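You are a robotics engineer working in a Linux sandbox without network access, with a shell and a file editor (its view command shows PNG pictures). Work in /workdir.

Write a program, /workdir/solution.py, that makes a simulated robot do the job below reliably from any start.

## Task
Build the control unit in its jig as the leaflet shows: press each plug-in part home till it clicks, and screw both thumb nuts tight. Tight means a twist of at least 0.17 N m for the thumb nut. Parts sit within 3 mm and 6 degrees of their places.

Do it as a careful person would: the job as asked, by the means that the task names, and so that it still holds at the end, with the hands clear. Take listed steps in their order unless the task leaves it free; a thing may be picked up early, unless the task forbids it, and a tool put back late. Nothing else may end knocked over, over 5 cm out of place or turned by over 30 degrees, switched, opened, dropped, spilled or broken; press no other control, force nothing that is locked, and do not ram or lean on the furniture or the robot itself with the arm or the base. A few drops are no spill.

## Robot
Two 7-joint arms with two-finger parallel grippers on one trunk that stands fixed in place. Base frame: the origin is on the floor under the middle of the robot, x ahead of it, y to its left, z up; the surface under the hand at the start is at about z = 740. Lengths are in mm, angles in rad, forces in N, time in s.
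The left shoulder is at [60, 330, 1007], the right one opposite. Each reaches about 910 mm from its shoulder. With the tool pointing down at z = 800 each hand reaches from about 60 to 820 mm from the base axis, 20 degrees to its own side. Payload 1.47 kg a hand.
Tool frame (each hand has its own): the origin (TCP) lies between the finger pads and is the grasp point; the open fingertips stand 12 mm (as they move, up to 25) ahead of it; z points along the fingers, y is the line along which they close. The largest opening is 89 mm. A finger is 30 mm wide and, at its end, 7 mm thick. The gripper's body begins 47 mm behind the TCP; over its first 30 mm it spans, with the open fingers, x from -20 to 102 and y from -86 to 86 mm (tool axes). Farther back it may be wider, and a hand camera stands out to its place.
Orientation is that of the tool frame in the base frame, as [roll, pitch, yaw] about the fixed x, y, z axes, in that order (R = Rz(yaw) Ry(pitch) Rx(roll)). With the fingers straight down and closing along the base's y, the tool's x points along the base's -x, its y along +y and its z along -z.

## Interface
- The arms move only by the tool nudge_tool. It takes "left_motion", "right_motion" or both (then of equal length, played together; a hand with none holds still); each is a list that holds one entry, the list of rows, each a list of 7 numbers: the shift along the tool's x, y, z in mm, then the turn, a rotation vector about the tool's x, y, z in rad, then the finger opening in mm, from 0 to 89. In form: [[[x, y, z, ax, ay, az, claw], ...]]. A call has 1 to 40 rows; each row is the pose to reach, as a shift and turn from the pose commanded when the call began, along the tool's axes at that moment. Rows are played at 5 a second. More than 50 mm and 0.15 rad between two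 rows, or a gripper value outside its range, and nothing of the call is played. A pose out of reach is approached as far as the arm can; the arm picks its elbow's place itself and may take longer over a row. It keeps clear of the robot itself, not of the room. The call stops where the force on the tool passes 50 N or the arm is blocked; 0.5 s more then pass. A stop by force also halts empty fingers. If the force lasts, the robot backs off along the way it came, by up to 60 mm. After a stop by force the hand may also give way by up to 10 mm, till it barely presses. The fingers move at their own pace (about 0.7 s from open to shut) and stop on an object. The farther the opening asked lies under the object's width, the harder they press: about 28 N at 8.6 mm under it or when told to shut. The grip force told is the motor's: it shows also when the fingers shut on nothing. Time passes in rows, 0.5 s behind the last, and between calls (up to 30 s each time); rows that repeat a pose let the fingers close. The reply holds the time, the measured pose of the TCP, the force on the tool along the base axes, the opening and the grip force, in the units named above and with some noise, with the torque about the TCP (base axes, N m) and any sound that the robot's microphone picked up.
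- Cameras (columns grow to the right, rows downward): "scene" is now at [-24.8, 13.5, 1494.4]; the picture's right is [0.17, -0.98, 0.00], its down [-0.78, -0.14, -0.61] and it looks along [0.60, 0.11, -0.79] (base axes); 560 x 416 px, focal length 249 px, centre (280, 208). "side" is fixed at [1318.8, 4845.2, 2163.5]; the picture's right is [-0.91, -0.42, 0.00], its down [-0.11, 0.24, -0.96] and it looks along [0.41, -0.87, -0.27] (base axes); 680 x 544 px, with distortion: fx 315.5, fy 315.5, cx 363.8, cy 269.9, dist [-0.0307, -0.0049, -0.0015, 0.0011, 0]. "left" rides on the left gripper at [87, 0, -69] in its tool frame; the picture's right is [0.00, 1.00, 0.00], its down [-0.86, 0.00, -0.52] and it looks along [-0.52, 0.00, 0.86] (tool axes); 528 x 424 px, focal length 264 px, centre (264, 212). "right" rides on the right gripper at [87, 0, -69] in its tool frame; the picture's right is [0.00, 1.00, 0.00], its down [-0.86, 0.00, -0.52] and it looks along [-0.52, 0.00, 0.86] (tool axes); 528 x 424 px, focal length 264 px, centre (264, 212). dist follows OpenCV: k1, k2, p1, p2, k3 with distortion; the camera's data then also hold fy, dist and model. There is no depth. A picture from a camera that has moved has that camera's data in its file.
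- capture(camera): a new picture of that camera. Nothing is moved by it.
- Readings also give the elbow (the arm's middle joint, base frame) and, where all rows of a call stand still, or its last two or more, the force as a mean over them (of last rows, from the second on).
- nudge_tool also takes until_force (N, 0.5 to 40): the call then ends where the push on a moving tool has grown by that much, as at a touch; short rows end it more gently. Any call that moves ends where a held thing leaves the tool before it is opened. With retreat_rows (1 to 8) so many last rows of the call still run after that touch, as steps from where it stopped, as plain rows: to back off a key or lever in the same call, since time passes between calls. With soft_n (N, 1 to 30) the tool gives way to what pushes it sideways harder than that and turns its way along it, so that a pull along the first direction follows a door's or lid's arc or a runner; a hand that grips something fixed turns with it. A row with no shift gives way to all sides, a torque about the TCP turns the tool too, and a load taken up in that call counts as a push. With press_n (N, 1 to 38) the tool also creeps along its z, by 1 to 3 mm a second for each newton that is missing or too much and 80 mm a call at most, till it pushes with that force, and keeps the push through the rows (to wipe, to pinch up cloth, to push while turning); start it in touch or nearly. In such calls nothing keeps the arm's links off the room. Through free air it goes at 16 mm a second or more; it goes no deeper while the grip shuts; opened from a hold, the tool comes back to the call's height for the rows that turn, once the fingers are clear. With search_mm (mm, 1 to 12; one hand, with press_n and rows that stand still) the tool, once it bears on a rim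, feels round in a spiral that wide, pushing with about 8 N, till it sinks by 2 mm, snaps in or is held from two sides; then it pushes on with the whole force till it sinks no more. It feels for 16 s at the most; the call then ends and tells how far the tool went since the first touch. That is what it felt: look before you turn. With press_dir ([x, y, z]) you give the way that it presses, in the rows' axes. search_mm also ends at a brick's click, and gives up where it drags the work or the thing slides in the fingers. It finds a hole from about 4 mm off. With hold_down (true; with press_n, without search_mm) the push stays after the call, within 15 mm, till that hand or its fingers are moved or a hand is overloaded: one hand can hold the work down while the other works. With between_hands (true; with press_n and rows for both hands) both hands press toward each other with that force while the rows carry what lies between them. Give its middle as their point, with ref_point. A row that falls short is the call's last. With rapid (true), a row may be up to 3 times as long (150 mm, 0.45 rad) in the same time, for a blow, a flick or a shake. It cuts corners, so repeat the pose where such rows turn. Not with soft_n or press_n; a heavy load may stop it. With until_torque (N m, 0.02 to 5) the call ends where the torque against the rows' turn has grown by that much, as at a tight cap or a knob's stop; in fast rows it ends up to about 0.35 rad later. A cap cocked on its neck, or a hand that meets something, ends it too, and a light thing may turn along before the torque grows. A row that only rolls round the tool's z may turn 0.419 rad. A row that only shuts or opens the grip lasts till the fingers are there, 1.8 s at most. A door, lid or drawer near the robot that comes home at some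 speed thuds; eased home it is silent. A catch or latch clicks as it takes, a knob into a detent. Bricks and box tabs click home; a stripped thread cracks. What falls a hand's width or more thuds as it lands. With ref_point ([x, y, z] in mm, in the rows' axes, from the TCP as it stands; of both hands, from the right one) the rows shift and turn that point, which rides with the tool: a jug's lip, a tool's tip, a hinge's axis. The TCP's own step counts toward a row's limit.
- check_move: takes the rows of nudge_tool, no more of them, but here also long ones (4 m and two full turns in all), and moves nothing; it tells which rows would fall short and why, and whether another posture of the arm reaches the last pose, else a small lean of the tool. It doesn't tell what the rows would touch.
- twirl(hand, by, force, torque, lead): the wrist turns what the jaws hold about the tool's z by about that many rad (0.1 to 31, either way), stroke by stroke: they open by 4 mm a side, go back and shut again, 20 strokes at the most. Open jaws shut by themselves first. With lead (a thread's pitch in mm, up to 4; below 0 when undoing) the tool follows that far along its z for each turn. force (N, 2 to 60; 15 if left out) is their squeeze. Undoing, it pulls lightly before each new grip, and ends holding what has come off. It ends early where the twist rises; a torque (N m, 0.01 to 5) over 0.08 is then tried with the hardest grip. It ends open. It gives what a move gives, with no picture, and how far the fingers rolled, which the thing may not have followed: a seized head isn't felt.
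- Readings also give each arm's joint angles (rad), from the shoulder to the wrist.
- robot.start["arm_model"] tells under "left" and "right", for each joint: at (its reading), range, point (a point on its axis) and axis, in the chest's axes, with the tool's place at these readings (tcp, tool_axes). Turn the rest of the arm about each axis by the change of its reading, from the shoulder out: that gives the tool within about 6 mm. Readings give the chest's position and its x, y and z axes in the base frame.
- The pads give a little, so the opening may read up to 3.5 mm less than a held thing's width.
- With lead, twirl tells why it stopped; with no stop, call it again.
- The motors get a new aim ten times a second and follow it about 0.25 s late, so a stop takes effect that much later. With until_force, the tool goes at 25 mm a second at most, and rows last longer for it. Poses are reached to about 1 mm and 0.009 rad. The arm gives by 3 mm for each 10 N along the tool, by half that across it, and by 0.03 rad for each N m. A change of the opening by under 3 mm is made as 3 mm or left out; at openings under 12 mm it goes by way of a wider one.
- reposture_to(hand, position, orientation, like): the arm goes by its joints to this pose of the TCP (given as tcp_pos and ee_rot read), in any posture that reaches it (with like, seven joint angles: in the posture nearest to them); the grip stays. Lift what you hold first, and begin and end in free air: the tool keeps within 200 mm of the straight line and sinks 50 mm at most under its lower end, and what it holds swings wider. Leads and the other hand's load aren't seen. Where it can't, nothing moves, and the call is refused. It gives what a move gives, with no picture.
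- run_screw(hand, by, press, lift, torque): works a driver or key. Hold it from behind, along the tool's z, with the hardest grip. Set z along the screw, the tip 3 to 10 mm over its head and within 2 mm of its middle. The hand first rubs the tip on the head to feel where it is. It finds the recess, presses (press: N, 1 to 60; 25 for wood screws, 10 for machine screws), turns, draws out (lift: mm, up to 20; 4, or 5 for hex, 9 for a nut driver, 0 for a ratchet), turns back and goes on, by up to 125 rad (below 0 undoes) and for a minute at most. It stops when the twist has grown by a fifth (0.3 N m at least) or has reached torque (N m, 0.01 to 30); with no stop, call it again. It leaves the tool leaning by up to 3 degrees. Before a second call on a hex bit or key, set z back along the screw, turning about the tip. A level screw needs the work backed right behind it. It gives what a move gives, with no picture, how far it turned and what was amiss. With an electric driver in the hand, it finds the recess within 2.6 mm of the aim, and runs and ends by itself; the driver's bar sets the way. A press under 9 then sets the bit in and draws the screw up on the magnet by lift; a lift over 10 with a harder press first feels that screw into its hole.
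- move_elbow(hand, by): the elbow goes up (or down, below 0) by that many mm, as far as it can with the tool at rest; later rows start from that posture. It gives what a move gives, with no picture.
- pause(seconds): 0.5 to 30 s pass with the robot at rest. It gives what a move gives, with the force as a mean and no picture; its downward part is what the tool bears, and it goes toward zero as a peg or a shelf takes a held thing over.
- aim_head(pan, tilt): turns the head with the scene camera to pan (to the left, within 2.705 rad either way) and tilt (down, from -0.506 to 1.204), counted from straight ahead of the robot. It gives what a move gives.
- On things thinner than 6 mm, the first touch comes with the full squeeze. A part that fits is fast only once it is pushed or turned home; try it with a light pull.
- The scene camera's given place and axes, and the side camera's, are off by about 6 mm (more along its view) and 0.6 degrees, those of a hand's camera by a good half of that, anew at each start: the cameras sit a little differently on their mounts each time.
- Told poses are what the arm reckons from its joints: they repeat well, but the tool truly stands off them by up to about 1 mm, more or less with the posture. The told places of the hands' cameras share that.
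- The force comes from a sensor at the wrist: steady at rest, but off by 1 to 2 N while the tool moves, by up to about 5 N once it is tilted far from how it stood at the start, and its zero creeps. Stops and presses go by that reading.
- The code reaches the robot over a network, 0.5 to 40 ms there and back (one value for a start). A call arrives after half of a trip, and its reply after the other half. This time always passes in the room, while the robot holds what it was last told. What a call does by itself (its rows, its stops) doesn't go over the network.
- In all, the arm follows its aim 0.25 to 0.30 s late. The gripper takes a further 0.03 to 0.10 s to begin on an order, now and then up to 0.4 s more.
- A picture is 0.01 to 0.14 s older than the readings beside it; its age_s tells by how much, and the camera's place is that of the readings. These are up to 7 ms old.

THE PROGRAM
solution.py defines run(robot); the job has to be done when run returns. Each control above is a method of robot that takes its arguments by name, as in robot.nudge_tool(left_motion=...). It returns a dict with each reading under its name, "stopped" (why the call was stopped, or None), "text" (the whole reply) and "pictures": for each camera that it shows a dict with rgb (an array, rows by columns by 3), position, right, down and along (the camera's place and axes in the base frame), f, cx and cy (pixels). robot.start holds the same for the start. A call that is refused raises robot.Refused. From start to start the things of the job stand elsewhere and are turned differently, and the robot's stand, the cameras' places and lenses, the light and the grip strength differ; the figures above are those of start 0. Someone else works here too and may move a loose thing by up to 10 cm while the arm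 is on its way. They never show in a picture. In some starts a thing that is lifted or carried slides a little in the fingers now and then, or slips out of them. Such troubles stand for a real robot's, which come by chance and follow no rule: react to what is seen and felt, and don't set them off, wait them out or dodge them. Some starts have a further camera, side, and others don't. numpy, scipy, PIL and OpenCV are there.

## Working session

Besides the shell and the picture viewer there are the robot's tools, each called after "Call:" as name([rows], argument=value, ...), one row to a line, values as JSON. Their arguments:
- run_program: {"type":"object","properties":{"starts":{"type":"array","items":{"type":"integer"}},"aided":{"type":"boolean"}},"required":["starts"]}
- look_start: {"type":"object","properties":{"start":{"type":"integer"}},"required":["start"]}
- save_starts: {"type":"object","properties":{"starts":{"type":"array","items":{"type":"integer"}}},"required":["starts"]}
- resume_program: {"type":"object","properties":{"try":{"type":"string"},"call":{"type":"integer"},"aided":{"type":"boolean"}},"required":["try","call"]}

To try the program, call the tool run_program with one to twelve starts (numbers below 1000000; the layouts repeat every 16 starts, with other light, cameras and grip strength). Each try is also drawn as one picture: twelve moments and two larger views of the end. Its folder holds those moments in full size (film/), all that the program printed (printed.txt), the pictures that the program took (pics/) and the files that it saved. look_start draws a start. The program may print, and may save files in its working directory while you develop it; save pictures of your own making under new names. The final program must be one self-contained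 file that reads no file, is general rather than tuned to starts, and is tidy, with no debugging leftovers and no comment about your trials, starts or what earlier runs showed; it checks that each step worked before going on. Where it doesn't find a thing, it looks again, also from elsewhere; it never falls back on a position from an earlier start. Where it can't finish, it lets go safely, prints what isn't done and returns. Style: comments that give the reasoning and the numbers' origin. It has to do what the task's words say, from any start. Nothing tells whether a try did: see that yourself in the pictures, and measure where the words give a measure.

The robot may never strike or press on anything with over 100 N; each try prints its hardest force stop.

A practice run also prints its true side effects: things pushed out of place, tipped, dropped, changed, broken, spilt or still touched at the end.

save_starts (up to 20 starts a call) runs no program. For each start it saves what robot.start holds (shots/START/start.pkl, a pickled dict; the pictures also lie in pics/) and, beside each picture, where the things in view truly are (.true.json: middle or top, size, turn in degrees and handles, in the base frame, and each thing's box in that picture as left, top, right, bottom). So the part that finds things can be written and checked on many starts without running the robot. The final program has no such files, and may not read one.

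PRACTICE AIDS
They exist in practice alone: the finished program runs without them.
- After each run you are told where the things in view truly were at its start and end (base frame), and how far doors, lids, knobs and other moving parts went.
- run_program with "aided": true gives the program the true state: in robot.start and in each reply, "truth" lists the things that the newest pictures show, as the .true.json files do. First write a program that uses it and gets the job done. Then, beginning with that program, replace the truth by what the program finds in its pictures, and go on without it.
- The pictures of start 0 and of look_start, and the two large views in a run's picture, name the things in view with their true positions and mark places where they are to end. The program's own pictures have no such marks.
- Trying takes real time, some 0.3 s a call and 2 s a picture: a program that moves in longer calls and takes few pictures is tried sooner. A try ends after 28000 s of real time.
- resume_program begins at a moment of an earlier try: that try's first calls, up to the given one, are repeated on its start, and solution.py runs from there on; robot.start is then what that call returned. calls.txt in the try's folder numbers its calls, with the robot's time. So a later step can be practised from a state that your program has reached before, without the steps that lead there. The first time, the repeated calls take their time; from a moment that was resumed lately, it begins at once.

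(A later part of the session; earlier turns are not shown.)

```bash
cd /workdir; cat src/40_bench.py src/50_arm.py
```

```text
# ---------------------------------------------------------------------------
# What is known of the bench.
# ---------------------------------------------------------------------------
LOOK_ALIKES = {"black": ("dark", "hole"), "yellow": ("gold", "stop")}
LEAST_RATING, SURE_RATING = 0.28, 0.6
WORK_AREA = (280, -440), (900, 480)               # the mat, as far as the hands reach over it


class Room:
    """The table and the bodies on it, as something to keep clear of."""

    def __init__(self, points, table):
        self.points, self.table = points[np.argsort(points[:, 2])], table
        self.heights = self.points[:, 2].copy()

    def around(self, point, radius):
        return Room(self.points[norm(self.points - point) < radius], self.table)

    def clearance(self, shape, T, limit):
        corners = at(T, shape.points)
        low, high = corners.min(0) - limit, corners.max(0) + limit
        points = self.points[np.searchsorted(self.heights, low[2]):]
        points = points[((points > low) & (points < high)).all(1)]
        return min(corners[:, 2].min() - self.table, shape.distance(at(inv(T), points), limit))


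class Bench:
    def __init__(self):
        self.table = 740.0
        self.large = {}                           # shape: pose
        self.fitted = []                          # (shape, pose) of the small parts in the unit
        self.loose = []                           # sightings of the others
        self.rim = None                           # the lines that bound the mat

    def bodies(self):
        return [*self.large.items(), *self.fitted]

    def remember(self, part):
        if part.kind.large:
            self.large[part.kind.shape] = part.T
        else:
            self.loose.append(part)

    def forget(self, part):
        self.large.pop(part.kind.shape, None)
        self.loose = [other for other in self.loose if other is not part]

    def room(self):
        bodies = self.bodies() + [(part.kind.shape, part.T) for part in self.loose]
        return Room(np.vstack([np.zeros((0, 3))] + [at(T, shape.skin) for shape, T in bodies]), self.table)

    def floors(self, xy):
        """The heights of the table and the large things round about a place."""
        around = np.vstack([rod(*xy[:2], size, self.table, self.table) for size in (16, 30, 44)])
        eye, tops = around.mean(0) + 1000 * Z, np.zeros(len(around))
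        for shape, T in self.bodies():
            depth = shape.cast(at(inv(T), eye), (around - eye) @ T[:3, :3])[0]
            tops = np.maximum(tops, 1000 * (1 - depth))
        return self.table + tops

    def explained(self, colours=None):
        """The solids of these colours (None: of all) in the large and the fitted things,
        the leaflet with its drawings, and the loose parts that are beyond doubt."""
        sure = [(part.kind.shape, part.T) for part in self.loose if part.rating > SURE_RATING]
        return [at(T, corners) for shape, T in sure for corners in shape.corners] + [
            at(T, corners) for shape, T in self.bodies()
            for colour, corners in zip(shape.colours, shape.corners)
            if (not colours or colour in colours or shape is LEAFLET) and corners is not TRAY.corners[0]]

    def spots(self, kind, views, plan):
        """Places where the kind's colour gathers and nothing known explains it."""
        if kind is SPACER:
            return self.odd_spots(views, plan)
        found = plan.blend(views, self.table + 3 + kind.body.min() / 2,
                           lambda view: np.maximum(view.odds(kind.colour), 0),
                           self.explained({kind.colour, *LOOK_ALIKES.get(kind.colour, ())}))
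        size = np.sqrt(np.sort(kind.body)[1:].prod())
        share = plan.blur(found, 0.6 * size) * self.on_mat(plan.xy)
        # A link shows only thin strips of copper, so little has to be enough.
        return plan.peaks(share, 0.025, size)[:kind.count + 3]

    def odd_spots(self, views, plan):
        """Places with edges that nothing known explains: a spacer has the tray's
        colour. They are sought at the top of one that stands, then of one that lies."""
        hidden = self.explained() + list(at(self.large[TRAY], TRAY.edges[TRAY.owners == 0, :2]))
        spots = []
        for height, width, least in ((45, 4, 0.45), (10, 8, 0.15)):
            edges = plan.blend(views, self.table + height, lambda view: view.edges, hidden)
            spots += plan.peaks(plan.blur(edges, width) * self.on_mat(plan.xy, 12), least, 30)[:4]
        return spots

    def take_stock(self, view_sets, plan):
        """Renew what is known of the loose parts within the plan, large ones first.
        Each set of views is of one camera; a part is fitted in the set that sees it best."""
        def seen(kind, xy):
            point = np.array([*xy, self.table + 10])
            chosen = min((best_views(own, point, 3) for own in view_sets),
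                         key=lambda best: sum(norm(view.T[:3, 3] - point) - 600 for view in best[:2]))
            parts = [sight(kind, xy, self.floors(xy), chosen)] if chosen else []
            return [part for part in parts if part.rating > LEAST_RATING
                    and self.on_mat(part.middle[:2], -10) and best_views(chosen, part.middle, 1, 15)]

        views, found = [view for own in view_sets for view in own], []
        elsewhere = [part for part in self.loose if not plan.holds(part.middle)]
        self.loose = list(elsewhere)
        for kind in KINDS:
            if sum(shape is kind.shape for shape, _ in self.fitted) < kind.count:
                found += [part for xy in self.spots(kind, views, plan) for part in seen(kind, xy)]
                # Where two claim a place, the larger has the edge: it explains more.
                found.sort(key=lambda part: -part.rating - part.kind.shape.radius / 150)
                self.loose = []
                for part in found + elsewhere:
                    if not any(map(part.overlaps, self.loose)):
                        self.loose.append(part)

    def free_places(self):
        """Points on the mat or the tray with even ground for a part and room for the fingers."""
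        plan, points = Plan(*WORK_AREA, 8), self.room().points
        cells = np.round((points[:, :2] - plan.xy[0, 0]) / plan.cell).astype(int)
        inside = ((cells >= 0) & (cells < plan.xy.shape[:2])).all(1)
        tops = np.full(plan.xy.shape[:2], self.table)
        np.maximum.at(tops, tuple(cells[inside].T), points[inside, 2])
        part, hand = (cv2.getStructuringElement(cv2.MORPH_ELLIPSE, (size, size)) for size in (7, 9))
        free = (cv2.dilate(tops, hand) - cv2.erode(tops, part) < 1) & (tops < self.table + 7)
        return plan.points(tops)[free & self.on_mat(plan.xy, 55)]

    def on_mat(self, xy, margin=0):
        return (xy @ self.rim[:, :2].T + self.rim[:, 2]).max(-1) < -margin

    def find_mat(self, views, plan):
        mat = cv2.erode(plan.colour(views, self.table, "mat"), np.ones((3, 3))) > 0.3
        _, labels, stats, _ = cv2.connectedComponentsWithStats(mat.astype(np.uint8))
        large = stats[labels, cv2.CC_STAT_AREA] * plan.cell ** 2 > 100 ** 2
        self.rim = ConvexHull(plan.xy[mat & large]).equations


# ---------------------------------------------------------------------------
# Moving an arm.
# ---------------------------------------------------------------------------
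GIVE = np.array([0.15, 0.15, 0.3])                # mm for each N, along the tool's axes


class Trouble(Exception):
    """A step did not work out. It may be worth another try."""


def way(A, B, speed):
    """Rows for the straight way from A to B, at 5 rows a second."""
    distance, angle = apart(A, B)
    count = int(max(5 * distance / speed, angle / 0.14)) + 1
    return [between(A, B, (row + 1) / count) for row in range(count)]


class Chain:
    """An arm's joints, from the model that the robot gives of it."""

    def __init__(self, model, chest):
        self.zero = np.array(model["at"])
        self.points = at(chest, model["point"])
        self.axes = unit(np.array(model["axis"]) @ chest[:3, :3].T)
        x, _, z = np.array(model["tool_axes"])
        self.tool = chest @ pose(model["tcp"], frame(x, z))
        self.shoulder = self.points[0]
        # Leave room for small moves, and keep the elbow bent: it is straight at 0.4.
        self.low, self.high = np.transpose(model["range"]) + [[0.12], [-0.12]]
        self.low[3] = 0.76

    def forward(self, joints):
        T, axes, points = np.eye(4), [], []
        for axis, point, angle in zip(self.axes, self.points, joints - self.zero):
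            axes.append(T[:3, :3] @ axis)
            points.append(at(T, point))
            T = T @ about(point, turn(axis * angle))
        return T @ self.tool, np.array(axes), np.array(points)

    def refine(self, T, joints):
        """Damped Newton steps from these joints to the pose; None if it isn't reached.
        The upper arm rolls only where nothing else helps, so the elbow stays up."""
        ease = np.array([1, 1, 0.15, 1, 1, 1, 1.0])
        for _ in range(40):
            now, axes, points = self.forward(joints)
            error = np.r_[(T[:3, 3] - now[:3, 3]) / 300, rotvec(T @ inv(now))]
            if abs(error).max() < 3e-4:
                return joints
            slopes = np.c_[np.cross(axes, now[:3, 3] - points) / 300, axes].T
            free = ease
            for _ in range(2):
                eased = slopes * free
                step = free * (eased.T @ np.linalg.solve(eased @ eased.T + 1e-4 * np.eye(6), error))
                free = ease * np.where(step > 0, joints < self.high, joints > self.low)
            joints = np.clip(joints + step / max(1, 2 * abs(step).max()), self.low, self.high)
        return None

    def solve(self, T):
        """Joints for this pose with the arm in an upright plane, or None."""
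        if norm(at(T, [0, 0, -247]) - self.shoulder) > 720:      # wrist beyond the links' lengths
            return None
        joints = np.array([heading(T[:3, 3] - self.shoulder) * self.axes[0, 2], 0.2, 0, 1.8, 0, 1.2, 0])
        now, axes, _ = self.forward(joints)
        roll = rotvec(align(T[:3, 2], now[:3, 2]) @ T[:3, :3] @ now[:3, :3].T) @ axes[6]
        for last in [roll] + [roll - np.sign(roll) * 2 * np.pi] * int(abs(roll) > 2):
            found = self.refine(T, np.clip([*joints[:6], last], self.low, self.high))
            if found is not None and abs(found[2]) < 0.9:
                return found
        return None


class Arm:
    """One arm with its gripper and camera. All poses are in the base frame."""

    def __init__(self, robot, name, readings, bench):
        self.robot, self.name, self.readings, self.bench = robot, name, readings, bench
        chest = pose(readings["chest position"], np.transpose(readings["chest axes"]))
        self.chain = Chain(readings["arm_model"][name], chest)
        self.side = np.sign(self.chain.shoulder[1])
        self.other, self.parked, self.clicks = None, False, 0
        self.mount, self.gain = CAMERA, np.full(3, 1 / 160)
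        # The tool's pose as told with a picture is the steadier one; fix leads to it.
        self.fix = np.zeros(3)
        self.aim, self.claw = self.told, 89.0     # what was last commanded
        self.load, self.grip = None, None         # the kind held, and its pose in the tool frame

    def reading(self, what):
        return np.array(self.readings[f"{self.name}_{what}"], float)

    @property
    def told(self):
        R = Rotation.from_euler("xyz", self.reading("ee_rot")).as_matrix()
        return pose(self.reading("tcp_pos"), R)

    @property
    def tool(self):
        return pose(self.fix) @ self.told

    @property
    def goal(self):
        return pose(self.fix) @ self.aim

    @property
    def gap(self):
        return max(0.0, float(self.reading("finger_gap")))

    def reaches(self, T):
        return self.chain.solve(T) is not None

    def call(self, control, **arguments):
        try:
            reply = getattr(self.robot, control)(**arguments)
        except self.robot.Refused as refusal:
            raise Trouble(f"{control} was refused: {refusal}") from None
        self.readings.update(reply)
        self.clicks += any(sound in str(reply.get("heard")) for sound in ("snap", "click"))
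        return reply

    def bodies(self):
        return [(fingers(self.gap), self.tool), (knuckles(self.gap), self.tool)]

    def look(self):
        picture = self.call("capture", camera=self.name)["pictures"][self.name]
        camera = pose(picture["position"], frame(picture["right"], picture["along"]))
        self.fix = (camera @ inv(CAMERA) - self.told)[:3, 3]
        return View(picture, self.tool @ self.mount, self.bodies(), self.gain)

    def calibrate(self, views):
        """Find how the camera sits on its mount from where it sees its own fingers,
        and its colour cast from the mat. Returns the views, corrected."""
        self.gain = balance(views)
        own = [View(view.picture, self.mount, [(knuckles(self.gap), np.eye(4))], self.gain)
               for view in views]
        # The fingers say little about the camera's pitch; square_up finds that.
        fit = Fit(fingers(self.gap), np.eye(4), own, (9, 9, 9, 0.005, 1e-5, 0.005),
                  (14, 10, 6, 4, 2, 1.5))
        change = inv(self.mount) @ inv(fit.T) @ self.mount
        self.mount = self.mount @ change
        return [view.remounted(change, self.gain) for view in views]

    def square_up(self, shape, T, views):
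        """Find how the camera is turned, from a fixed thing seen with the wrist turned
        three ways. It is turned about the fingertips, which so stay where they were seen."""
        yaw, extra = heading(T[:3, 3] - self.chain.shoulder), []
        for swing in (-1.6, 0, 1.6):
            self.go(pose(T[:3, 3] + 125 * Z, down(yaw + swing)))
            extra.append(self.look())
        hinge, change, moved = at(inv(self.mount), 10 * Z), np.eye(4), np.zeros(9)
        for reach in (7, 5, 3, 2, 1.5):
            rows = []
            for view in (view.remounted(change, self.gain) for view in extra):
                slopes, *rest = edge_rows(shape, T, view, T[:3, 3], reach, 4, True)
                turning = slopes[:, 3:] + np.cross(T[:3, 3] - at(view.T, hinge), slopes[:, :3])
                rows.append((np.c_[slopes, -turning @ view.T[:3, :3]], *rest))
            step = robust_step(rows, reach, (5, 5, 5, 0.001, 0.001, 0.05, 0.01, 0.01, 2e-4), moved)[0]
            moved += step
            T = pose(step[:3]) @ about(T[:3, 3], turn(step[3:6])) @ T
            change = change @ about(hinge, turn(step[6:]))
        self.mount, T[2, 3] = self.mount @ change, self.bench.table
        return T, [view.remounted(change, self.gain) for view in views + extra]

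    def play(self, poses, claw=None, **options):
        """Send the tool through these poses, one row each."""
        self.claw = self.claw if claw is None else float(np.clip(claw, 0, 89))
        steps = [inv(self.goal) @ T for T in poses]
        rows = [np.r_[step[:3, 3], rotvec(step), self.claw].tolist() for step in steps]
        reply = self.call("nudge_tool", **{f"{self.name}_motion": [rows]}, **options)
        self.aim, self.parked = self.aim @ steps[-1], False
        # After a stop, rows count from where the tool has got to. After a press they
        # count from beyond that, by as much as the arm gives.
        strayed = np.greater(apart(self.aim, self.told), (1.5, 0.015)).any()
        if reply["stopped"] or strayed:
            force = self.reading("contact_force") @ self.told[:3, :3]
            self.aim = self.told @ pose(-force * GIVE * (norm(force) > 4 and not reply["stopped"]))
        return reply

    def line(self, *targets, speed=150, claw=None):
        """Straight moves through free air."""
        poses = [T for leg in zip((self.goal, *targets), targets) for T in way(*leg, speed)]
        for first in range(0, len(poses), 40):
            self.check(self.play(poses[first:first + 40], claw))

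    def feel(self, T, force=6, creep=4):
        """A straight move that ends at a touch. Its last creep mm go at 5 mm/s, so
        that the arm's lag adds only some 4 N. Returns how far it fell short."""
        distance = apart(self.goal, T)[0]
        left = np.arange(min(creep, int(distance)), -1, -1.0)
        count = min(int((distance - left[0]) / 5) + 1, 40 - len(left))
        left = np.r_[np.linspace(distance, left[0], count + 1)[1:-1], left]
        poses = [between(T, self.goal, share) for share in left / max(distance, 1e-6)]
        stopped = self.play(poses, until_force=force)["stopped"]
        return apart(self.tool, T)[0] if stopped else 0.0

    def back_off(self, distance, speed=60):
        self.line(self.goal @ pose([0, 0, -distance]), speed=speed)

    def take(self, kind, T, width):
        """Shut the fingers on a part at pose T. The pads give by up to 3.5 mm."""
        opening = self.claw
        self.play([self.goal], 0)
        if not kind.body.min() - 3.6 < self.gap < width + 1.5:
            self.release(opening)
            raise Trouble(f"the {self.name} hand didn't get the {kind.name}")
        self.load, self.grip, self.held_gap = kind, squared(kind, inv(self.tool) @ T), self.gap

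    def check_load(self):
        if self.gap < self.load.body.min() - 3.6:
            raise Trouble(f"the {self.load.name} slipped out of the {self.name} hand")

    def regard(self, views):
        """See how the load lies in the fingers now. One camera can't tell a slide along
        its line of sight, so a slide is taken to go mostly along the fingers, as weight
        and pushes do."""
        kind = self.load
        views = [view.moved(self.mount @ inv(view.T)) for view in views]
        slack = (2, 0.3, 2, 0.02, 0.05, 0.02) if kind.large else (0.3, 0.03, 1, 0.001, 0.03, 0.001)
        found = []
        for slide in (0, 3, -3, 6, -6, 9):
            found.append(Sighting(kind, pose(slide * Z) @ self.grip, views, slack,
                                  (9, 6, 4, 2, 1.5)[0 if kind.large else 2:], creases=True))
            found[-1].rating -= 0.003 * abs(slide)
        held = best_of(found)
        note("held", kind.name, np.array([f.rating for f in found]) * 10, at(held.T, kind.top) - at(self.grip, kind.top), rotvec(held.T @ inv(self.grip)))
        self.grip = held.T

    def press(self, force, **options):
        """Push straight down for a moment, then ease off."""
        reply = self.play([self.goal] * 8, press_n=force, press_dir=(-self.goal[2, :3]).tolist(), **options)
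        note("press", force, options, self.reading("contact_force"), reply.get("heard"), reply["stopped"])
        if norm(self.reading("contact_force")) > 4:
            self.play([self.tool] * 2)
        return reply

    def release(self, opening):
        self.play([self.goal], opening)
        self.load = None

    def check(self, reply):
        if reply["stopped"]:
            raise Trouble(f"the {self.name} arm stopped: {reply['stopped']}")

    def clear(self, poses, margin):
        """Whether the hand and its load keep this far from everything at all poses."""
        room = self.bench.room()
        bodies = [(hand_hull(round(self.gap)), np.eye(4))]
        bodies.append((self.load.shape, self.grip) if self.load else (hand_hull(89), np.eye(4)))
        return all(room.clearance(shape, T @ place, margin) >= margin
                   for T in poses for shape, place in bodies)

    def raised(self, T, height):
        """The pose above T, drawn in toward the shoulder as far as the reach asks."""
        inward = towards(heading(self.chain.shoulder - T[:3, 3]))
        rise = max(0.0, self.bench.table + height - T[2, 3])
        for pull in range(0, 200, 15):
            above = pose(rise * Z + pull * inward) @ T
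            if self.reaches(above):
                return above
        return pose(rise * Z) @ T

    def swing(self, T, joints):
        told = pose(-self.fix) @ T
        reply = self.call("reposture_to", hand=self.name, position=told[:3, 3].tolist(),
                          orientation=Rotation.from_matrix(told[:3, :3]).as_euler("xyz").tolist(),
                          like=joints.tolist())
        self.aim, self.parked = self.told if reply["stopped"] else told, False
        self.check(reply)

    def go(self, T, claw=None, alone=True):
        """To any pose in free air: straight if it is near, else up, over and down.
        Nothing on the bench overhangs, so the ways up and down are free."""
        joints, now = self.chain.solve(T), self.reading("joint angles")
        if joints is None:
            raise Trouble(f"{T[:3, 3].round()} is out of the {self.name} arm's reach")
        if alone:
            self.other.park()
        if abs(joints - now).max() > 0.9 or not self.clear(way(self.goal, T, 75)[:-1], 6):
            for height in (170, 240, 330):        # over the studs ... over the leaflet
                ends = self.raised(self.goal, height), self.raised(T, height)
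                first, last = self.chain.refine(ends[0], now), self.chain.refine(ends[1], joints)
                if last is None:
                    continue
                path = np.linspace(now if first is None else first, last, 16)[1:-1]
                if self.clear([self.chain.forward(step)[0] for step in path], 12):
                    break
            else:
                raise Trouble(f"the {self.name} arm has no free way to {T[:3, 3].round()}")
            if apart(self.goal, ends[0])[0] > 3:
                self.line(ends[0])
            self.swing(ends[1], last)
        self.line(T, T, claw=claw)                # the second row lets the arm come to rest
        if np.greater(apart(self.tool, T), (1.5, 0.015)).any():
            self.line(T)

    def approach(self, T, claw=None, alone=True):
        """Come to T from the side, with one picture there and one at T. The arm's posture
        is nearly the same in both, so they tell well where things are from the tool."""
        above = T @ pose(-35 * Z)
        for side in (-50 * X, 55 * Y, -55 * Y, 0 * X):
            aside = above @ pose(side)
            if self.reaches(aside) and self.clear(way(above, aside, 60), 8):
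                break
        self.go(aside, claw, alone)
        first = self.look()
        self.line(above, T, T, speed=100)
        return [first, self.look()]

    def park(self):
        """Out to its own side, high and near the trunk."""
        if not self.parked:
            self.go(pose([300, self.side * 480, 1000], down(0)), alone=False)
            self.parked = True

    def viewpoint(self, xy, height):
        """A free pose with the camera over xy, looking nearly straight down."""
        yaw = heading(xy[:2] - self.chain.shoulder[:2])
        for pull, rise in sorted(itertools.product(range(0, 200, 25), (0, 25, 50)), key=sum):
            R = down(yaw, 0.35 + pull / 400)
            eye = [*xy[:2], self.bench.table + height + rise] - pull * towards(yaw)
            T = pose(eye - R @ CAMERA[:3, 3], R)
            if self.reaches(T) and self.clear([T], 15):
                return T
        raise Trouble(f"the {self.name} camera can't get over {np.round(xy[:2])}")

    def look_down(self, xy, height):
        self.go(self.viewpoint(np.asarray(xy, float), height), None if self.load else 80)
        return self.look()
```

```bash
cd /workdir; cat src/60_grasp.py src/70_job.py
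```

```text
# ---------------------------------------------------------------------------
# Choosing a grasp. A part is fitted from a TOP grasp. One that lies is taken by a
# SIDE grasp, which leaves its top free for the other hand. Where neither can be
# had, ANY grasp serves to move it to a better place.
# ---------------------------------------------------------------------------
TOP, SIDE, ANY = "top", "side", "any"
AXES = (X, Y, Z, -X, -Y, -Z)
SQUARE = [frame(x, z) for x in AXES for z in AXES if x @ z == 0]
PITCHES = np.radians([0, 15, -15, 30, -30, 45, -45])
FINGER_EDGE = 15.7                                # half a finger's width


@functools.lru_cache(256)
def sweep(width, opening):
    """The room that the fingers pass through as they shut."""
    end, inner, solids = max(tip(width), tip(opening)), width / 2 + 1, []
    for wide, thick, short in ((31.4, 7.6, 0), (15, 14.6, 9)):
        outer = opening / 2 + thick
        solids += [(None, box(0, side * (inner + outer) / 2, wide, outer - inner, -20, end - short))
                   for side in SIDES]
    return Shape(solids)


def hand_fits(room, tool, width, opening):
    """Whether the hand has room to open and shut there."""
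    return (room.clearance(sweep(width, opening), tool, 0.4) >= 0.4
            and room.clearance(hand_hull(round(opening), False), tool, 3) >= 3)


class Grasp:
    """The tool's pose on a part at pose T, the part's width there and the opening to come with."""

    def __init__(self, kind, T, tool, width, play, cost):
        self.kind, self.T, self.tool, self.grip = kind, T, tool, inv(tool) @ T
        self.width, self.opening, self.cost = width, min(width + 2 * play, 89), cost


def twins(kind, T):
    """The poses in which a part looks as it does at T and offers other grasps."""
    found = [T] + [T @ about(kind.shape.middle, turn(np.pi * X))] * kind.two_way
    if not kind.round:
        return found
    if abs(T[2, 2]) < 0.7:
        return [pose(twin[:3, 3], frame(Z, twin[:3, 2])) for twin in found]
    return [twin @ spin(step * np.pi / 12 * Z) for twin in found for step in range(6)]


@functools.lru_cache(None)
def holds(kind, square, use):
    """The ways to lay the fingers on a part, with the tool's axes along SQUARE[square]
    of the part's. Each is a cost, a pitch and the pose of the fingertips' middle, as
    seen from the middle of the part's body."""
    x_up, y_up, z_up = SQUARE[square][2].round()
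    half = abs(SQUARE[square].T @ kind.body) / 2
    # Shift and depth place the tips' middle or, in a pitched grasp, their lower corner.
    pitches, shifts = PITCHES, np.arange(-18, 19, 3)
    depths = half[2] - np.array([0.45, 1.2, 2.2, 3.5, 5, 6.5, 8.5, 11, 14, 18, 22])
    if use == TOP and z_up < 0:
        depths = kind.bite * np.array([1, 0.85, 0.7, 0.55]) - half[2]
        if not kind.large:
            pitches, shifts = [0], [0] if kind is NUT else [0, 4, -4, 8, -8]
    elif use == SIDE and x_up < 0:
        pitches, shifts = [0], [FINGER_EDGE + kind.bite + 1 - half[0]]
    elif use != ANY:
        return []
    # The pads meet a face of the body, or only a line: a cylinder's flank, a blade's end.
    face, margin = half * [1, 0, 1], 0.0
    if kind.round and not y_up:
        face, margin = half * abs(np.array([x_up, 0, z_up])), 1.5
    elif kind.round:
        face = 0.75 * face
    elif y_up and kind is not COPPER:
        face, margin = half * X, 0.4
    face = np.array(list(itertools.product(np.linspace(-0.9, 0.9, 9), [0], np.linspace(-0.9, 0.9, 9)))) * face
    found = []
    for pitch, shift, depth in itertools.product(pitches, shifts, depths[depths < 9]):
        tips = pose([shift, 0, depth], turn(pitch * Y)) @ pose(np.sign(pitch) * FINGER_EDGE * X)
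        x, _, z = at(inv(tips), face).T           # the pads end 1 mm short of the finger's edges
        covered = (abs(x) < FINGER_EDGE - 1 - margin) & (z < -1 - margin)
        if covered.mean() >= 0.09:
            cost = 2 * abs(pitch) - np.log(covered.mean()) + abs(face[covered, 0].mean()) / 6
            found.append((cost + abs(shift) / 20, pitch, tips))
    return found


def plan_grasp(arm, kind, T, use, room, accept=lambda grasp: True):
    """The best grasp that the arm reaches and has room for, or None. Steep, square, deep
    and centred grasps with much play beside the part come first. A skewed grasp
    leaves it to the shutting fingers to turn the part."""
    outward, choices, settings = towards(heading(T[:3, 3] - arm.chain.shoulder)), [], []
    skews = (0, 0.3, -0.3, 0.6, -0.6) if use == ANY else (0,)
    for twin, square, skew in itertools.product(twins(kind, T), range(len(SQUARE)), skews):
        R = SQUARE[square] @ turn(skew * Z)
        anchor = twin @ pose(kind.top - Z * kind.body[2] / 2, R)
        if anchor[2, 2] > -0.65 or skew and kind.round and abs(R[2, 2]) > 0.5:
            continue
        width = abs(R[:, 1]) @ kind.body
        if use == ANY:
            across = at(inv(anchor) @ twin, kind.shape.points)[:, 1]
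            width, anchor = np.ptp(across).round(1), anchor @ pose(Y * (across.min() + across.max()) / 2)
        cost = 8 * (1 + anchor[2, 2]) + 7 * abs(skew) - 0.2 * anchor[:3, 0] @ outward
        choices += [(cost + extra + 8 / play, len(settings), pitch, tips, play)
                    for extra, pitch, tips in holds(kind, square, use) for play in (7, 4.5, 2.5, 1.5)]
        settings.append((twin, anchor, width))
    close, ruled_out = room.around(at(T, kind.top), 55 + kind.body.max()), set()
    for cost, setting, pitch, tips, play in sorted(choices, key=lambda choice: choice[0]):
        if (setting, pitch) in ruled_out:
            continue
        twin, anchor, width = settings[setting]
        tool = anchor @ tips @ pose(-tip(width) * Z)
        if close.clearance(sweep(width, width + 2 * play), tool, 0.4) >= 0.4:
            grasp = Grasp(kind, twin, tool, width, play, cost)
            if (hand_fits(room, tool, width, grasp.opening) and arm.reaches(tool)
                    and arm.reaches(tool @ pose(-65 * Z)) and accept(grasp)):
                return grasp
            ruled_out.add((setting, pitch))
    return None


# ---------------------------------------------------------------------------
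# The job.
# ---------------------------------------------------------------------------
class Step:
    """A part's place on the jig or the board, and how far it slides to get there."""

    def __init__(self, kind, base, xy, height, travel):
        self.kind, self.base, self.place, self.travel = kind, base, pose([*xy, height]), travel


BOARD_TOP, COVER_TOP = POST_TOP + 2.2, CASE_RIM + 41.2
STEPS = (
    [Step(COPPER, JIG, (0, 0), CASE_FLOOR + 8, 3),
     Step(POWER_BOARD, JIG, (0, 0), POST_TOP, STUD_TOP - POST_TOP),
     Step(MODULE, BOARD, MODULE_SOCKET, 37.1, 6.8)]
    + [Step(CAPACITOR, BOARD, xy, 34.2, 8) for xy in CAPACITOR_SOCKETS]
    + [Step(RELAYS[index == 1], BOARD, xy, 38.2, 9.7) for index, xy in enumerate(RELAY_SOCKETS)]
    + [Step(kind, BOARD, xy, 22.5, 6.6) for kind, xy in zip(FUSES, FUSE_SOCKETS)]
    + [Step(LINK, BOARD, xy, 25, 9) for xy in LINK_SOCKETS]
    + [Step(SPACER, JIG, xy, BOARD_TOP + 42, STUD_TOP - BOARD_TOP) for xy in STUDS]
    + [Step(UNIT_COVER, JIG, (0, 0), CASE_RIM, 11)]
    + [Step(NUT, JIG, xy, COVER_TOP + 14, STUD_TOP - COVER_TOP) for xy in STUDS])


def squared(kind, grip):
    """The pose in the tool frame that a part takes as the pads shut on it."""
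    middle, R = at(grip, kind.top - Z * kind.body[2] / 2), grip[:3, :3]
    across = max(np.r_[R.T, -R.T], key=lambda axis: axis[1])
    if kind.round and abs(R[1, 2]) < 0.7:
        across = unit(Y - R[1, 2] * R[:, 2])
    return pose(-middle[1] * Y) @ about(middle, align(across, Y)) @ grip


def must_tip(kind, T):
    """Whether a part stands so that neither hand could get at its top."""
    return abs(T[2, 2]) < 0.7 if kind in (NUT, COPPER) else T[2, 2] < -0.7 and not kind.two_way


class Job:
    def __init__(self, robot):
        self.bench, readings = Bench(), dict(robot.start)
        self.left, self.right = (Arm(robot, name, readings, self.bench) for name in ("left", "right"))
        self.left.other, self.right.other = self.right, self.left
        self.arms = self.left, self.right
        self.done = 0                             # how many of the steps

    # -- Looking -------------------------------------------------------------

    def scan(self, arm, shift=0):
        """Overlapping views of this arm's part of the mat."""
        rows = (560, 330, 110) if arm is self.left else (-60, -280)
        return [arm.look_down((x + shift, y + shift), 290) for row, y in enumerate(rows)
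                for x in (400, 565, 730)[::1 - 2 * (row % 2)]]

    def survey(self):
        """Calibrate both cameras and find everything on the mat."""
        bench, plan = self.bench, Plan((250, -480), (950, 850), 4)
        views = {arm: arm.calibrate(self.scan(arm)) for arm in (self.right, self.left)}
        bench.find_mat(views[self.left] + views[self.right], plan)
        eye = np.array([640.0, 150, 1150])
        R = down(heading(eye - self.left.chain.shoulder), 0.8)
        self.left.go(pose(eye - R @ CAMERA[:3, 3], R))
        far = [view for own in views.values() for view in own if view.T[0, 3] > 650]
        fits = {LEAFLET: find_leaflet(far + [self.left.look()], Plan((680, -200), (960, 500), 6), bench.table)}
        facing, any_way = np.radians(np.arange(-120, -59, 6)), np.radians(np.arange(0, 360, 6))
        for shape, arm, height, yaws in ((JIG, self.left, 10, facing), (TRAY, self.right, 6, facing),
                                         (BOARD, self.left, 8, any_way), (COVER, self.left, 41, any_way)):
            fits[shape] = find_large(shape, views[arm], plan, bench.table, height, yaws)
        if not all(fit and fit.support > 0.1 for fit in fits.values()):
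            raise Trouble("the jig, the tray, the board, the cover or the leaflet wasn't found")
        bench.large = {shape: pose([*fit.T[:2, 3], bench.table], fit.T) for shape, fit in fits.items()}
        for arm, shape in ((self.left, JIG), (self.right, TRAY)):
            bench.large[shape], views[arm] = arm.square_up(shape, bench.large[shape], views[arm])
        bench.take_stock(list(views.values()), Plan(*WORK_AREA, 2))

    def examine(self, arm, part):
        """Look closely at where a part is thought to be, from over both its ends."""
        xy, along = part.middle[:2], part.T[:3, 2]
        if abs(along[2]) > 0.7:
            along = np.cross(Z, part.middle - arm.chain.shoulder)
        views = [arm.look_down(xy + side * 75 * unit(along[:2]), 190) for side in SIDES]
        self.bench.take_stock([views], Plan(xy - 70, xy + 70, 2))

    def known(self, kind):
        """The loose parts of a kind, as many as are still to be fitted, surest first."""
        wanted = sum(step.kind is kind for step in STEPS[self.done:])
        parts = [part for part in self.bench.loose if part.kind is kind]
        return sorted(parts, key=lambda part: -part.rating)[:wanted]

    def locate(self, kind):
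        for attempt in range(6):
            if not self.known(kind):
                shift = (-30, 30, 0)[attempt % 3]
                self.bench.take_stock([self.scan(arm, shift) for arm in self.arms], Plan(*WORK_AREA, 2))
            for part in self.known(kind)[:1]:
                nearer = min(self.arms, key=lambda arm: norm(part.middle - arm.chain.shoulder))
                choice = self.direct_grasp(kind, part.T, self.bench.room())
                self.examine(choice[0] if choice else nearer, part)
                for again in self.known(kind):
                    if norm(again.middle - part.middle) < 30:
                        return again
        raise Trouble(f"no {kind.name} was found")

    def locate_large(self, kind):
        bench, arm, shape = self.bench, self.left, kind.shape
        xy = bench.large[shape][:2, 3]
        across = np.cross(Z, bench.large[shape][:3, 3] - arm.chain.shoulder)[:2]
        views = [arm.look_down(xy + side * 70 * unit(across), 270) for side in SIDES]
        fit = find_large(shape, views, Plan(xy - 260, xy + 260, 4), bench.table,
                         8 if shape is BOARD else 41, np.radians(np.arange(0, 360, 6)))
        if not fit or fit.support < 0.15:
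            raise Trouble(f"the {kind.name} wasn't found")
        bench.large[shape] = pose([*fit.T[:2, 3], bench.table], fit.T)
        return Part(kind, bench.large[shape], fit.support)

    # -- Getting a part into the left hand -------------------------------------

    def seat(self, step, grip, room):
        """Of the part's like poses in its place, the one that leaves the hand most room.
        Returns how it is turned, and the opening at which to let go."""
        kind = step.kind
        width = kind.body[0] if kind.round else (abs(grip[1, :3]).round() @ kind.body)
        yaws = np.radians([0] if kind.large else range(0, 360, 30 if kind.round else 180))
        place = self.bench.large[step.base] @ step.place
        outward = place[:3, 3] - self.left.chain.shoulder
        tools = sorted(((place @ spin(yaw * Z) @ inv(grip), yaw) for yaw in yaws),
                       key=lambda option: -option[0][:3, 0] @ outward)
        for play, (tool, yaw) in itertools.product((7, 4, 2), tools):
            if (hand_fits(room, tool, width, min(width + 2 * play, 89)) and self.left.reaches(tool)
                    and self.left.reaches(pose((step.travel + 50) * Z) @ tool)):
                return spin(yaw * Z), np.clip(width + 2 * min(play, 3), 13, 89)
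        return None

    def direct_grasp(self, kind, T, room):
        """An arm, a use and a grasp that lead to the part's place without setting it down."""
        grasp = plan_grasp(self.left, kind, T, TOP, room,
                           lambda grasp: self.seat(STEPS[self.done], grasp.grip, room))
        if grasp:
            return self.left, TOP, grasp
        grasp = not kind.large and plan_grasp(self.right, kind, T, SIDE, room)
        return (self.right, SIDE, grasp) if grasp else None

    def moving_grasp(self, kind, T, room):
        """An arm, a use and a grasp to move the part with. To tip it over by a quarter
        turn, the hand has to lean about half of that the other way."""
        def suits(grasp):
            return not must_tip(kind, T) or grasp.tool[2, 2] > -0.9 and abs(grasp.grip[1, 2]) < 0.2

        choices = [(arm, ANY, plan_grasp(arm, kind, T, ANY, room, suits)) for arm in self.arms]
        return min((choice for choice in choices if choice[2]), key=lambda choice: choice[2].cost, default=None)

    def close_in(self, arm, grasp):
        """See once more where the part is, then take it."""
        kind, giver = grasp.kind, arm.other if arm.other.load else None
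        overlap = tip(grasp.width) - at(grasp.grip, kind.shape.points)[:, 2].min()
        views = arm.approach(grasp.tool @ pose(-min(overlap + 7, 30) * Z), grasp.opening, not giver)
        views = [view.behind(giver.bodies() if giver else []).moved(inv(grasp.tool)) for view in views]
        # Turning a standing cylinder changes nothing, so noise mustn't turn the hand.
        turning = 1e-4 if kind.round and abs(grasp.grip[2, 2]) > 0.7 else 0.05
        seen = Sighting(kind, grasp.grip, views, (3, 3, 3, 0.003, 0.003, turning), (8, 5, 3, 2, 1.5))
        seen = Sighting(kind, seen.T, views[1:], NO_SLACK, (1.5,))
        moved = seen.middle - at(grasp.grip, kind.shape.middle)
        note("take", kind.name, arm.name, "cost", grasp.cost, "rating", seen.rating, "moved", moved, rotvec(seen.T @ inv(grasp.grip)), show=(views, [(kind.shape, seen.T)]))
        if seen.rating < 0.25 or norm(moved) > 6:
            raise Trouble(f"the {kind.name} is no longer where it was")
        if kind is CAPACITOR and giver and not disc_on_top(seen.T, views):
            giver.grip = reversed_ends(kind, giver.grip)
            raise Trouble("the capacitor is the wrong way round")
        T = grasp.tool @ seen.T
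        tool = T @ inv(grasp.grip)
        if norm(moved[:2]) > 1.5:
            arm.line(tool @ pose((inv(tool) @ arm.goal)[2, 3] * Z))
        if arm.feel(tool) > 1.5:
            raise Trouble(f"the fingers met something on their way to the {kind.name}")
        arm.take(kind, T, grasp.width)
        note("grip", at(arm.grip, kind.top) - at(grasp.grip, kind.top), arm.gap)

    def pick(self, arm, part, grasp):
        self.close_in(arm, grasp)
        self.bench.forget(part)
        if arm.feel(pose(20 * Z) @ arm.goal, 15, 0):
            arm.release(grasp.opening)
            raise Trouble(f"the {part.kind.name} doesn't come free")
        arm.check_load()

    def resting_place(self, arm):
        """A free place to set the arm's load down, if possible one with a direct grasp."""
        kind, room, tool = arm.load, self.bench.room(), arm.tool
        if abs(arm.grip[2, :3]).max() > 0.98:     # held square: the hand can point straight down
            tool = pose(R=down(0))
        if must_tip(kind, tool @ arm.grip):
            tool = min((tool @ spin(side * np.pi / 2 * Y) for side in SIDES), key=lambda T: T[2, 2])
        T = settled(kind, tool @ arm.grip, 0)
        T = pose(-at(T, kind.shape.middle) * [1, 1, 0]) @ T
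        fingers_low = at(T @ inv(arm.grip), fingers(arm.gap).points)[:, 2].min()
        T = pose(max(0.5 - fingers_low, 0) * Z) @ T
        shoulders = np.array([arm.chain.shoulder, self.arms[int(abs(T[2, 2]) < 0.7)].chain.shoulder])
        places, tried, fallback = self.bench.free_places(), [], None
        for place in sorted(places, key=lambda place: norm(shoulders - place).max()):
            if len(tried) < 14 and all(norm(place - other) > 20 for other in tried):
                tried.append(place)
                # Best with its top toward the right shoulder: that hand's wrist then stays unturned.
                first = heading(shoulders[1] - place) - heading(T[:3, 2] - 0.01 * (T @ inv(arm.grip))[:3, 0])
                for yaw in first + np.radians([0, 35, -35, 70, -70, 105, -105, 140, -140]):
                    rest = pose(place, turn(yaw * Z)) @ T
                    tool = pose(1 * Z) @ rest @ inv(arm.grip)
                    if (hand_fits(room, tool, round(arm.gap), round(arm.gap) + 14) and arm.reaches(tool)
                            and arm.reaches(pose(30 * Z) @ tool)):
                        fallback = rest if fallback is None else fallback
                        choice = self.direct_grasp(kind, settled(kind, rest, place[2]), room)
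                        if choice and choice[2].opening - choice[2].width > 13:
                            return rest
        if fallback is None:
            raise Trouble(f"there is no room to set the {kind.name} down")
        return fallback

    def set_down(self, arm):
        kind, rest = arm.load, self.resting_place(arm)
        note("set down", kind.name, rest[:3, 3])
        tool = rest @ inv(arm.grip)
        arm.go(pose(20 * Z) @ tool)
        arm.feel(pose(-1.5 * Z) @ tool, 3, 6)
        part = Part(kind, arm.tool @ arm.grip)
        arm.release(arm.gap + 14)
        self.bench.remember(part)
        arm.back_off(35)

    def hand_over(self):
        """The hands meet at a right angle over the tray, each leaning by half of it."""
        giver, taker, kind = self.right, self.left, self.right.load
        meeting = self.bench.large[TRAY][:3, 3] + 120 * Z
        giver.go(pose(meeting, frame(-Y - Z, Y - Z)) @ pose(-giver.grip[:3, 3]))
        T = giver.tool @ giver.grip
        R = frame(X, -T[:3, 2])
        width = kind.body[0] if kind.round else abs(R[:, 1] @ T[:3, :3]).round() @ kind.body
        tool = pose(T[:3, 3], R) @ pose((kind.bite - tip(width)) * Z)
        taker.go(tool @ pose([-50, 0, -110]), width + 14, alone=False)
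        self.close_in(taker, Grasp(kind, T, tool, width, 7, 0))
        giver.release(giver.gap + 14)
        giver.back_off(80, 120)
        taker.check_load()

    def fetch(self, kind):
        for _ in range(4):
            part = self.locate_large(kind) if kind.large else self.locate(kind)
            room = self.bench.room()
            choice = self.direct_grasp(kind, part.T, room) or self.moving_grasp(kind, part.T, room)
            if not choice:
                raise Trouble(f"no hand can get at the {kind.name}")
            arm, use, grasp = choice
            self.pick(arm, part, grasp)
            if use == SIDE:
                self.hand_over()
            if use != ANY:
                return
            self.set_down(arm)
        raise Trouble(f"the {kind.name} doesn't come to lie well")

    # -- Fitting ---------------------------------------------------------------

    def refit(self, shape, views, reaches=(6, 4, 2, 1.5)):
        """The pose of the jig, or of the board, which has some play on the studs."""
        arm, bench = self.left, self.bench
        hiding = bench.fitted + [(other, bench.large[other]) for other in (BOARD, COVER)
                                 if other is not shape and other in bench.large]
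        views = [view.behind(hiding + ([(arm.load.shape, view.T @ inv(arm.mount) @ arm.grip)]
                                       if arm.load else [])) for view in views]
        slack = (0.3, 0.3, 0.3, 1e-4, 1e-4, 1e-3) if shape is JIG else (1, 1, 0.3, 3e-4, 3e-4, 0.02)
        fit = Fit(shape, bench.large[shape], views, slack, reaches, 4, True)
        note("refit", fit.support, (fit.T - bench.large[shape])[:3, 3], rotvec(fit.T @ inv(bench.large[shape])))
        if fit.support > 0.15:
            bench.large[shape] = fit.T
        return bench.large[shape]

    def line_up(self, step):
        """Hold the part over its place and see both together, so that what is amiss with
        the arm's own pose drops out. Returns the part's pose on its base, and the opening."""
        arm, bench = self.left, self.bench
        seat = self.seat(step, arm.grip @ pose(-2 * Z), bench.room())
        if not seat:
            self.set_down(arm)
            raise Trouble("it can't be fitted as it is held")
        place = step.place @ seat[0]
        views = arm.approach(pose((step.travel + 12) * Z) @ bench.large[step.base] @ place @ inv(arm.grip))
        arm.check_load()
        arm.regard(views)
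        self.refit(step.base, views)
        note("base", show=(views[1:], [(step.kind.shape, arm.tool @ arm.grip), (step.base, bench.large[step.base])]))
        return place, seat[1]

    def fit(self, step):
        arm, kind, bench = self.left, step.kind, self.bench
        place, opening = self.line_up(step)
        tool, clicks = bench.large[step.base] @ place @ inv(arm.grip), arm.clicks
        arm.line(pose((step.travel + 4) * Z) @ tool, speed=40)
        if not arm.feel(pose((step.travel - 4) * Z) @ tool, 5, 8) and step.travel > 4:
            arm.feel(pose(-1 * Z) @ tool, 8)
        note("lowered", arm.tool[:3, 3] - tool[:3, 3])
        if kind in PLUGS:
            for options in ({}, {"search_mm": 4}):
                if arm.clicks == clicks:
                    arm.press(38, **options)
                    note("pressed", arm.tool[:3, 3] - tool[:3, 3])
            if arm.clicks == clicks:
                raise Trouble("it didn't click")
        elif kind is NUT:
            for _ in range(4):
                reply = arm.call("twirl", hand="left", by=31, force=20, torque=0.25, lead=1)
                arm.aim = arm.told
                note("twirled", arm.tool[:3, 3] - tool[:3, 3], reply["text"][-400:])
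                if reply["stopped"]:
                    break
        elif arm.tool[2, 3] - tool[2, 3] > 2:
            arm.press(12, search_mm=4)
            note("searched", arm.tool[:3, 3] - tool[:3, 3])
            if arm.tool[2, 3] - tool[2, 3] > 2.5:
                raise Trouble("it doesn't go down into its place")
        arm.release(opening)
        arm.line(pose(25 * Z) @ arm.goal, pose(25 * Z) @ arm.goal, speed=70)
        views = [arm.look()]
        home = bench.large[step.base] @ place
        if kind.large:
            bench.large[kind.shape] = home
        else:
            bench.fitted.append((kind.shape, home))
        home = self.refit(step.base, views) @ place
        seen = Sighting(kind, home, views, (2, 2, 0.02, 1e-4, 1e-4, 0.05), (7, 4, 2, 1.5), True)
        note("after", seen.rating, (seen.T - home)[:3, 3], show=(views, [(kind.shape, home)]))

    # -- Carrying on after trouble ---------------------------------------------

    def recover(self, keep):
        """Draw the hands back, and set down what they hold unless it is to be kept."""
        for arm in self.arms:
            if arm.load and arm.gap < arm.load.body.min() - 3.6:
                T = arm.tool @ arm.grip
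                self.bench.remember(Part(arm.load, settled(arm.load, T, self.bench.table), SURE_RATING))
                arm.load = None
            if apart(arm.tool, arm.other.tool)[0] < 110 or not arm.clear([arm.tool], 12):
                arm.feel(arm.goal @ pose(-60 * Z), 20, 0)
        for arm in self.arms:
            if arm.load and not (keep and arm is self.left and arm.grip[2, 2] < -0.6):
                self.set_down(arm)

    def do(self, step):
        for attempt in range(8):
            try:
                if attempt:
                    self.recover(keep=attempt % 3 > 0)
                if not self.left.load:
                    self.fetch(step.kind)
                return self.fit(step)
            except Trouble as trouble:
                print(f"{step.kind.name}: {trouble}")
        raise Trouble(f"the {step.kind.name} couldn't be fitted")
```

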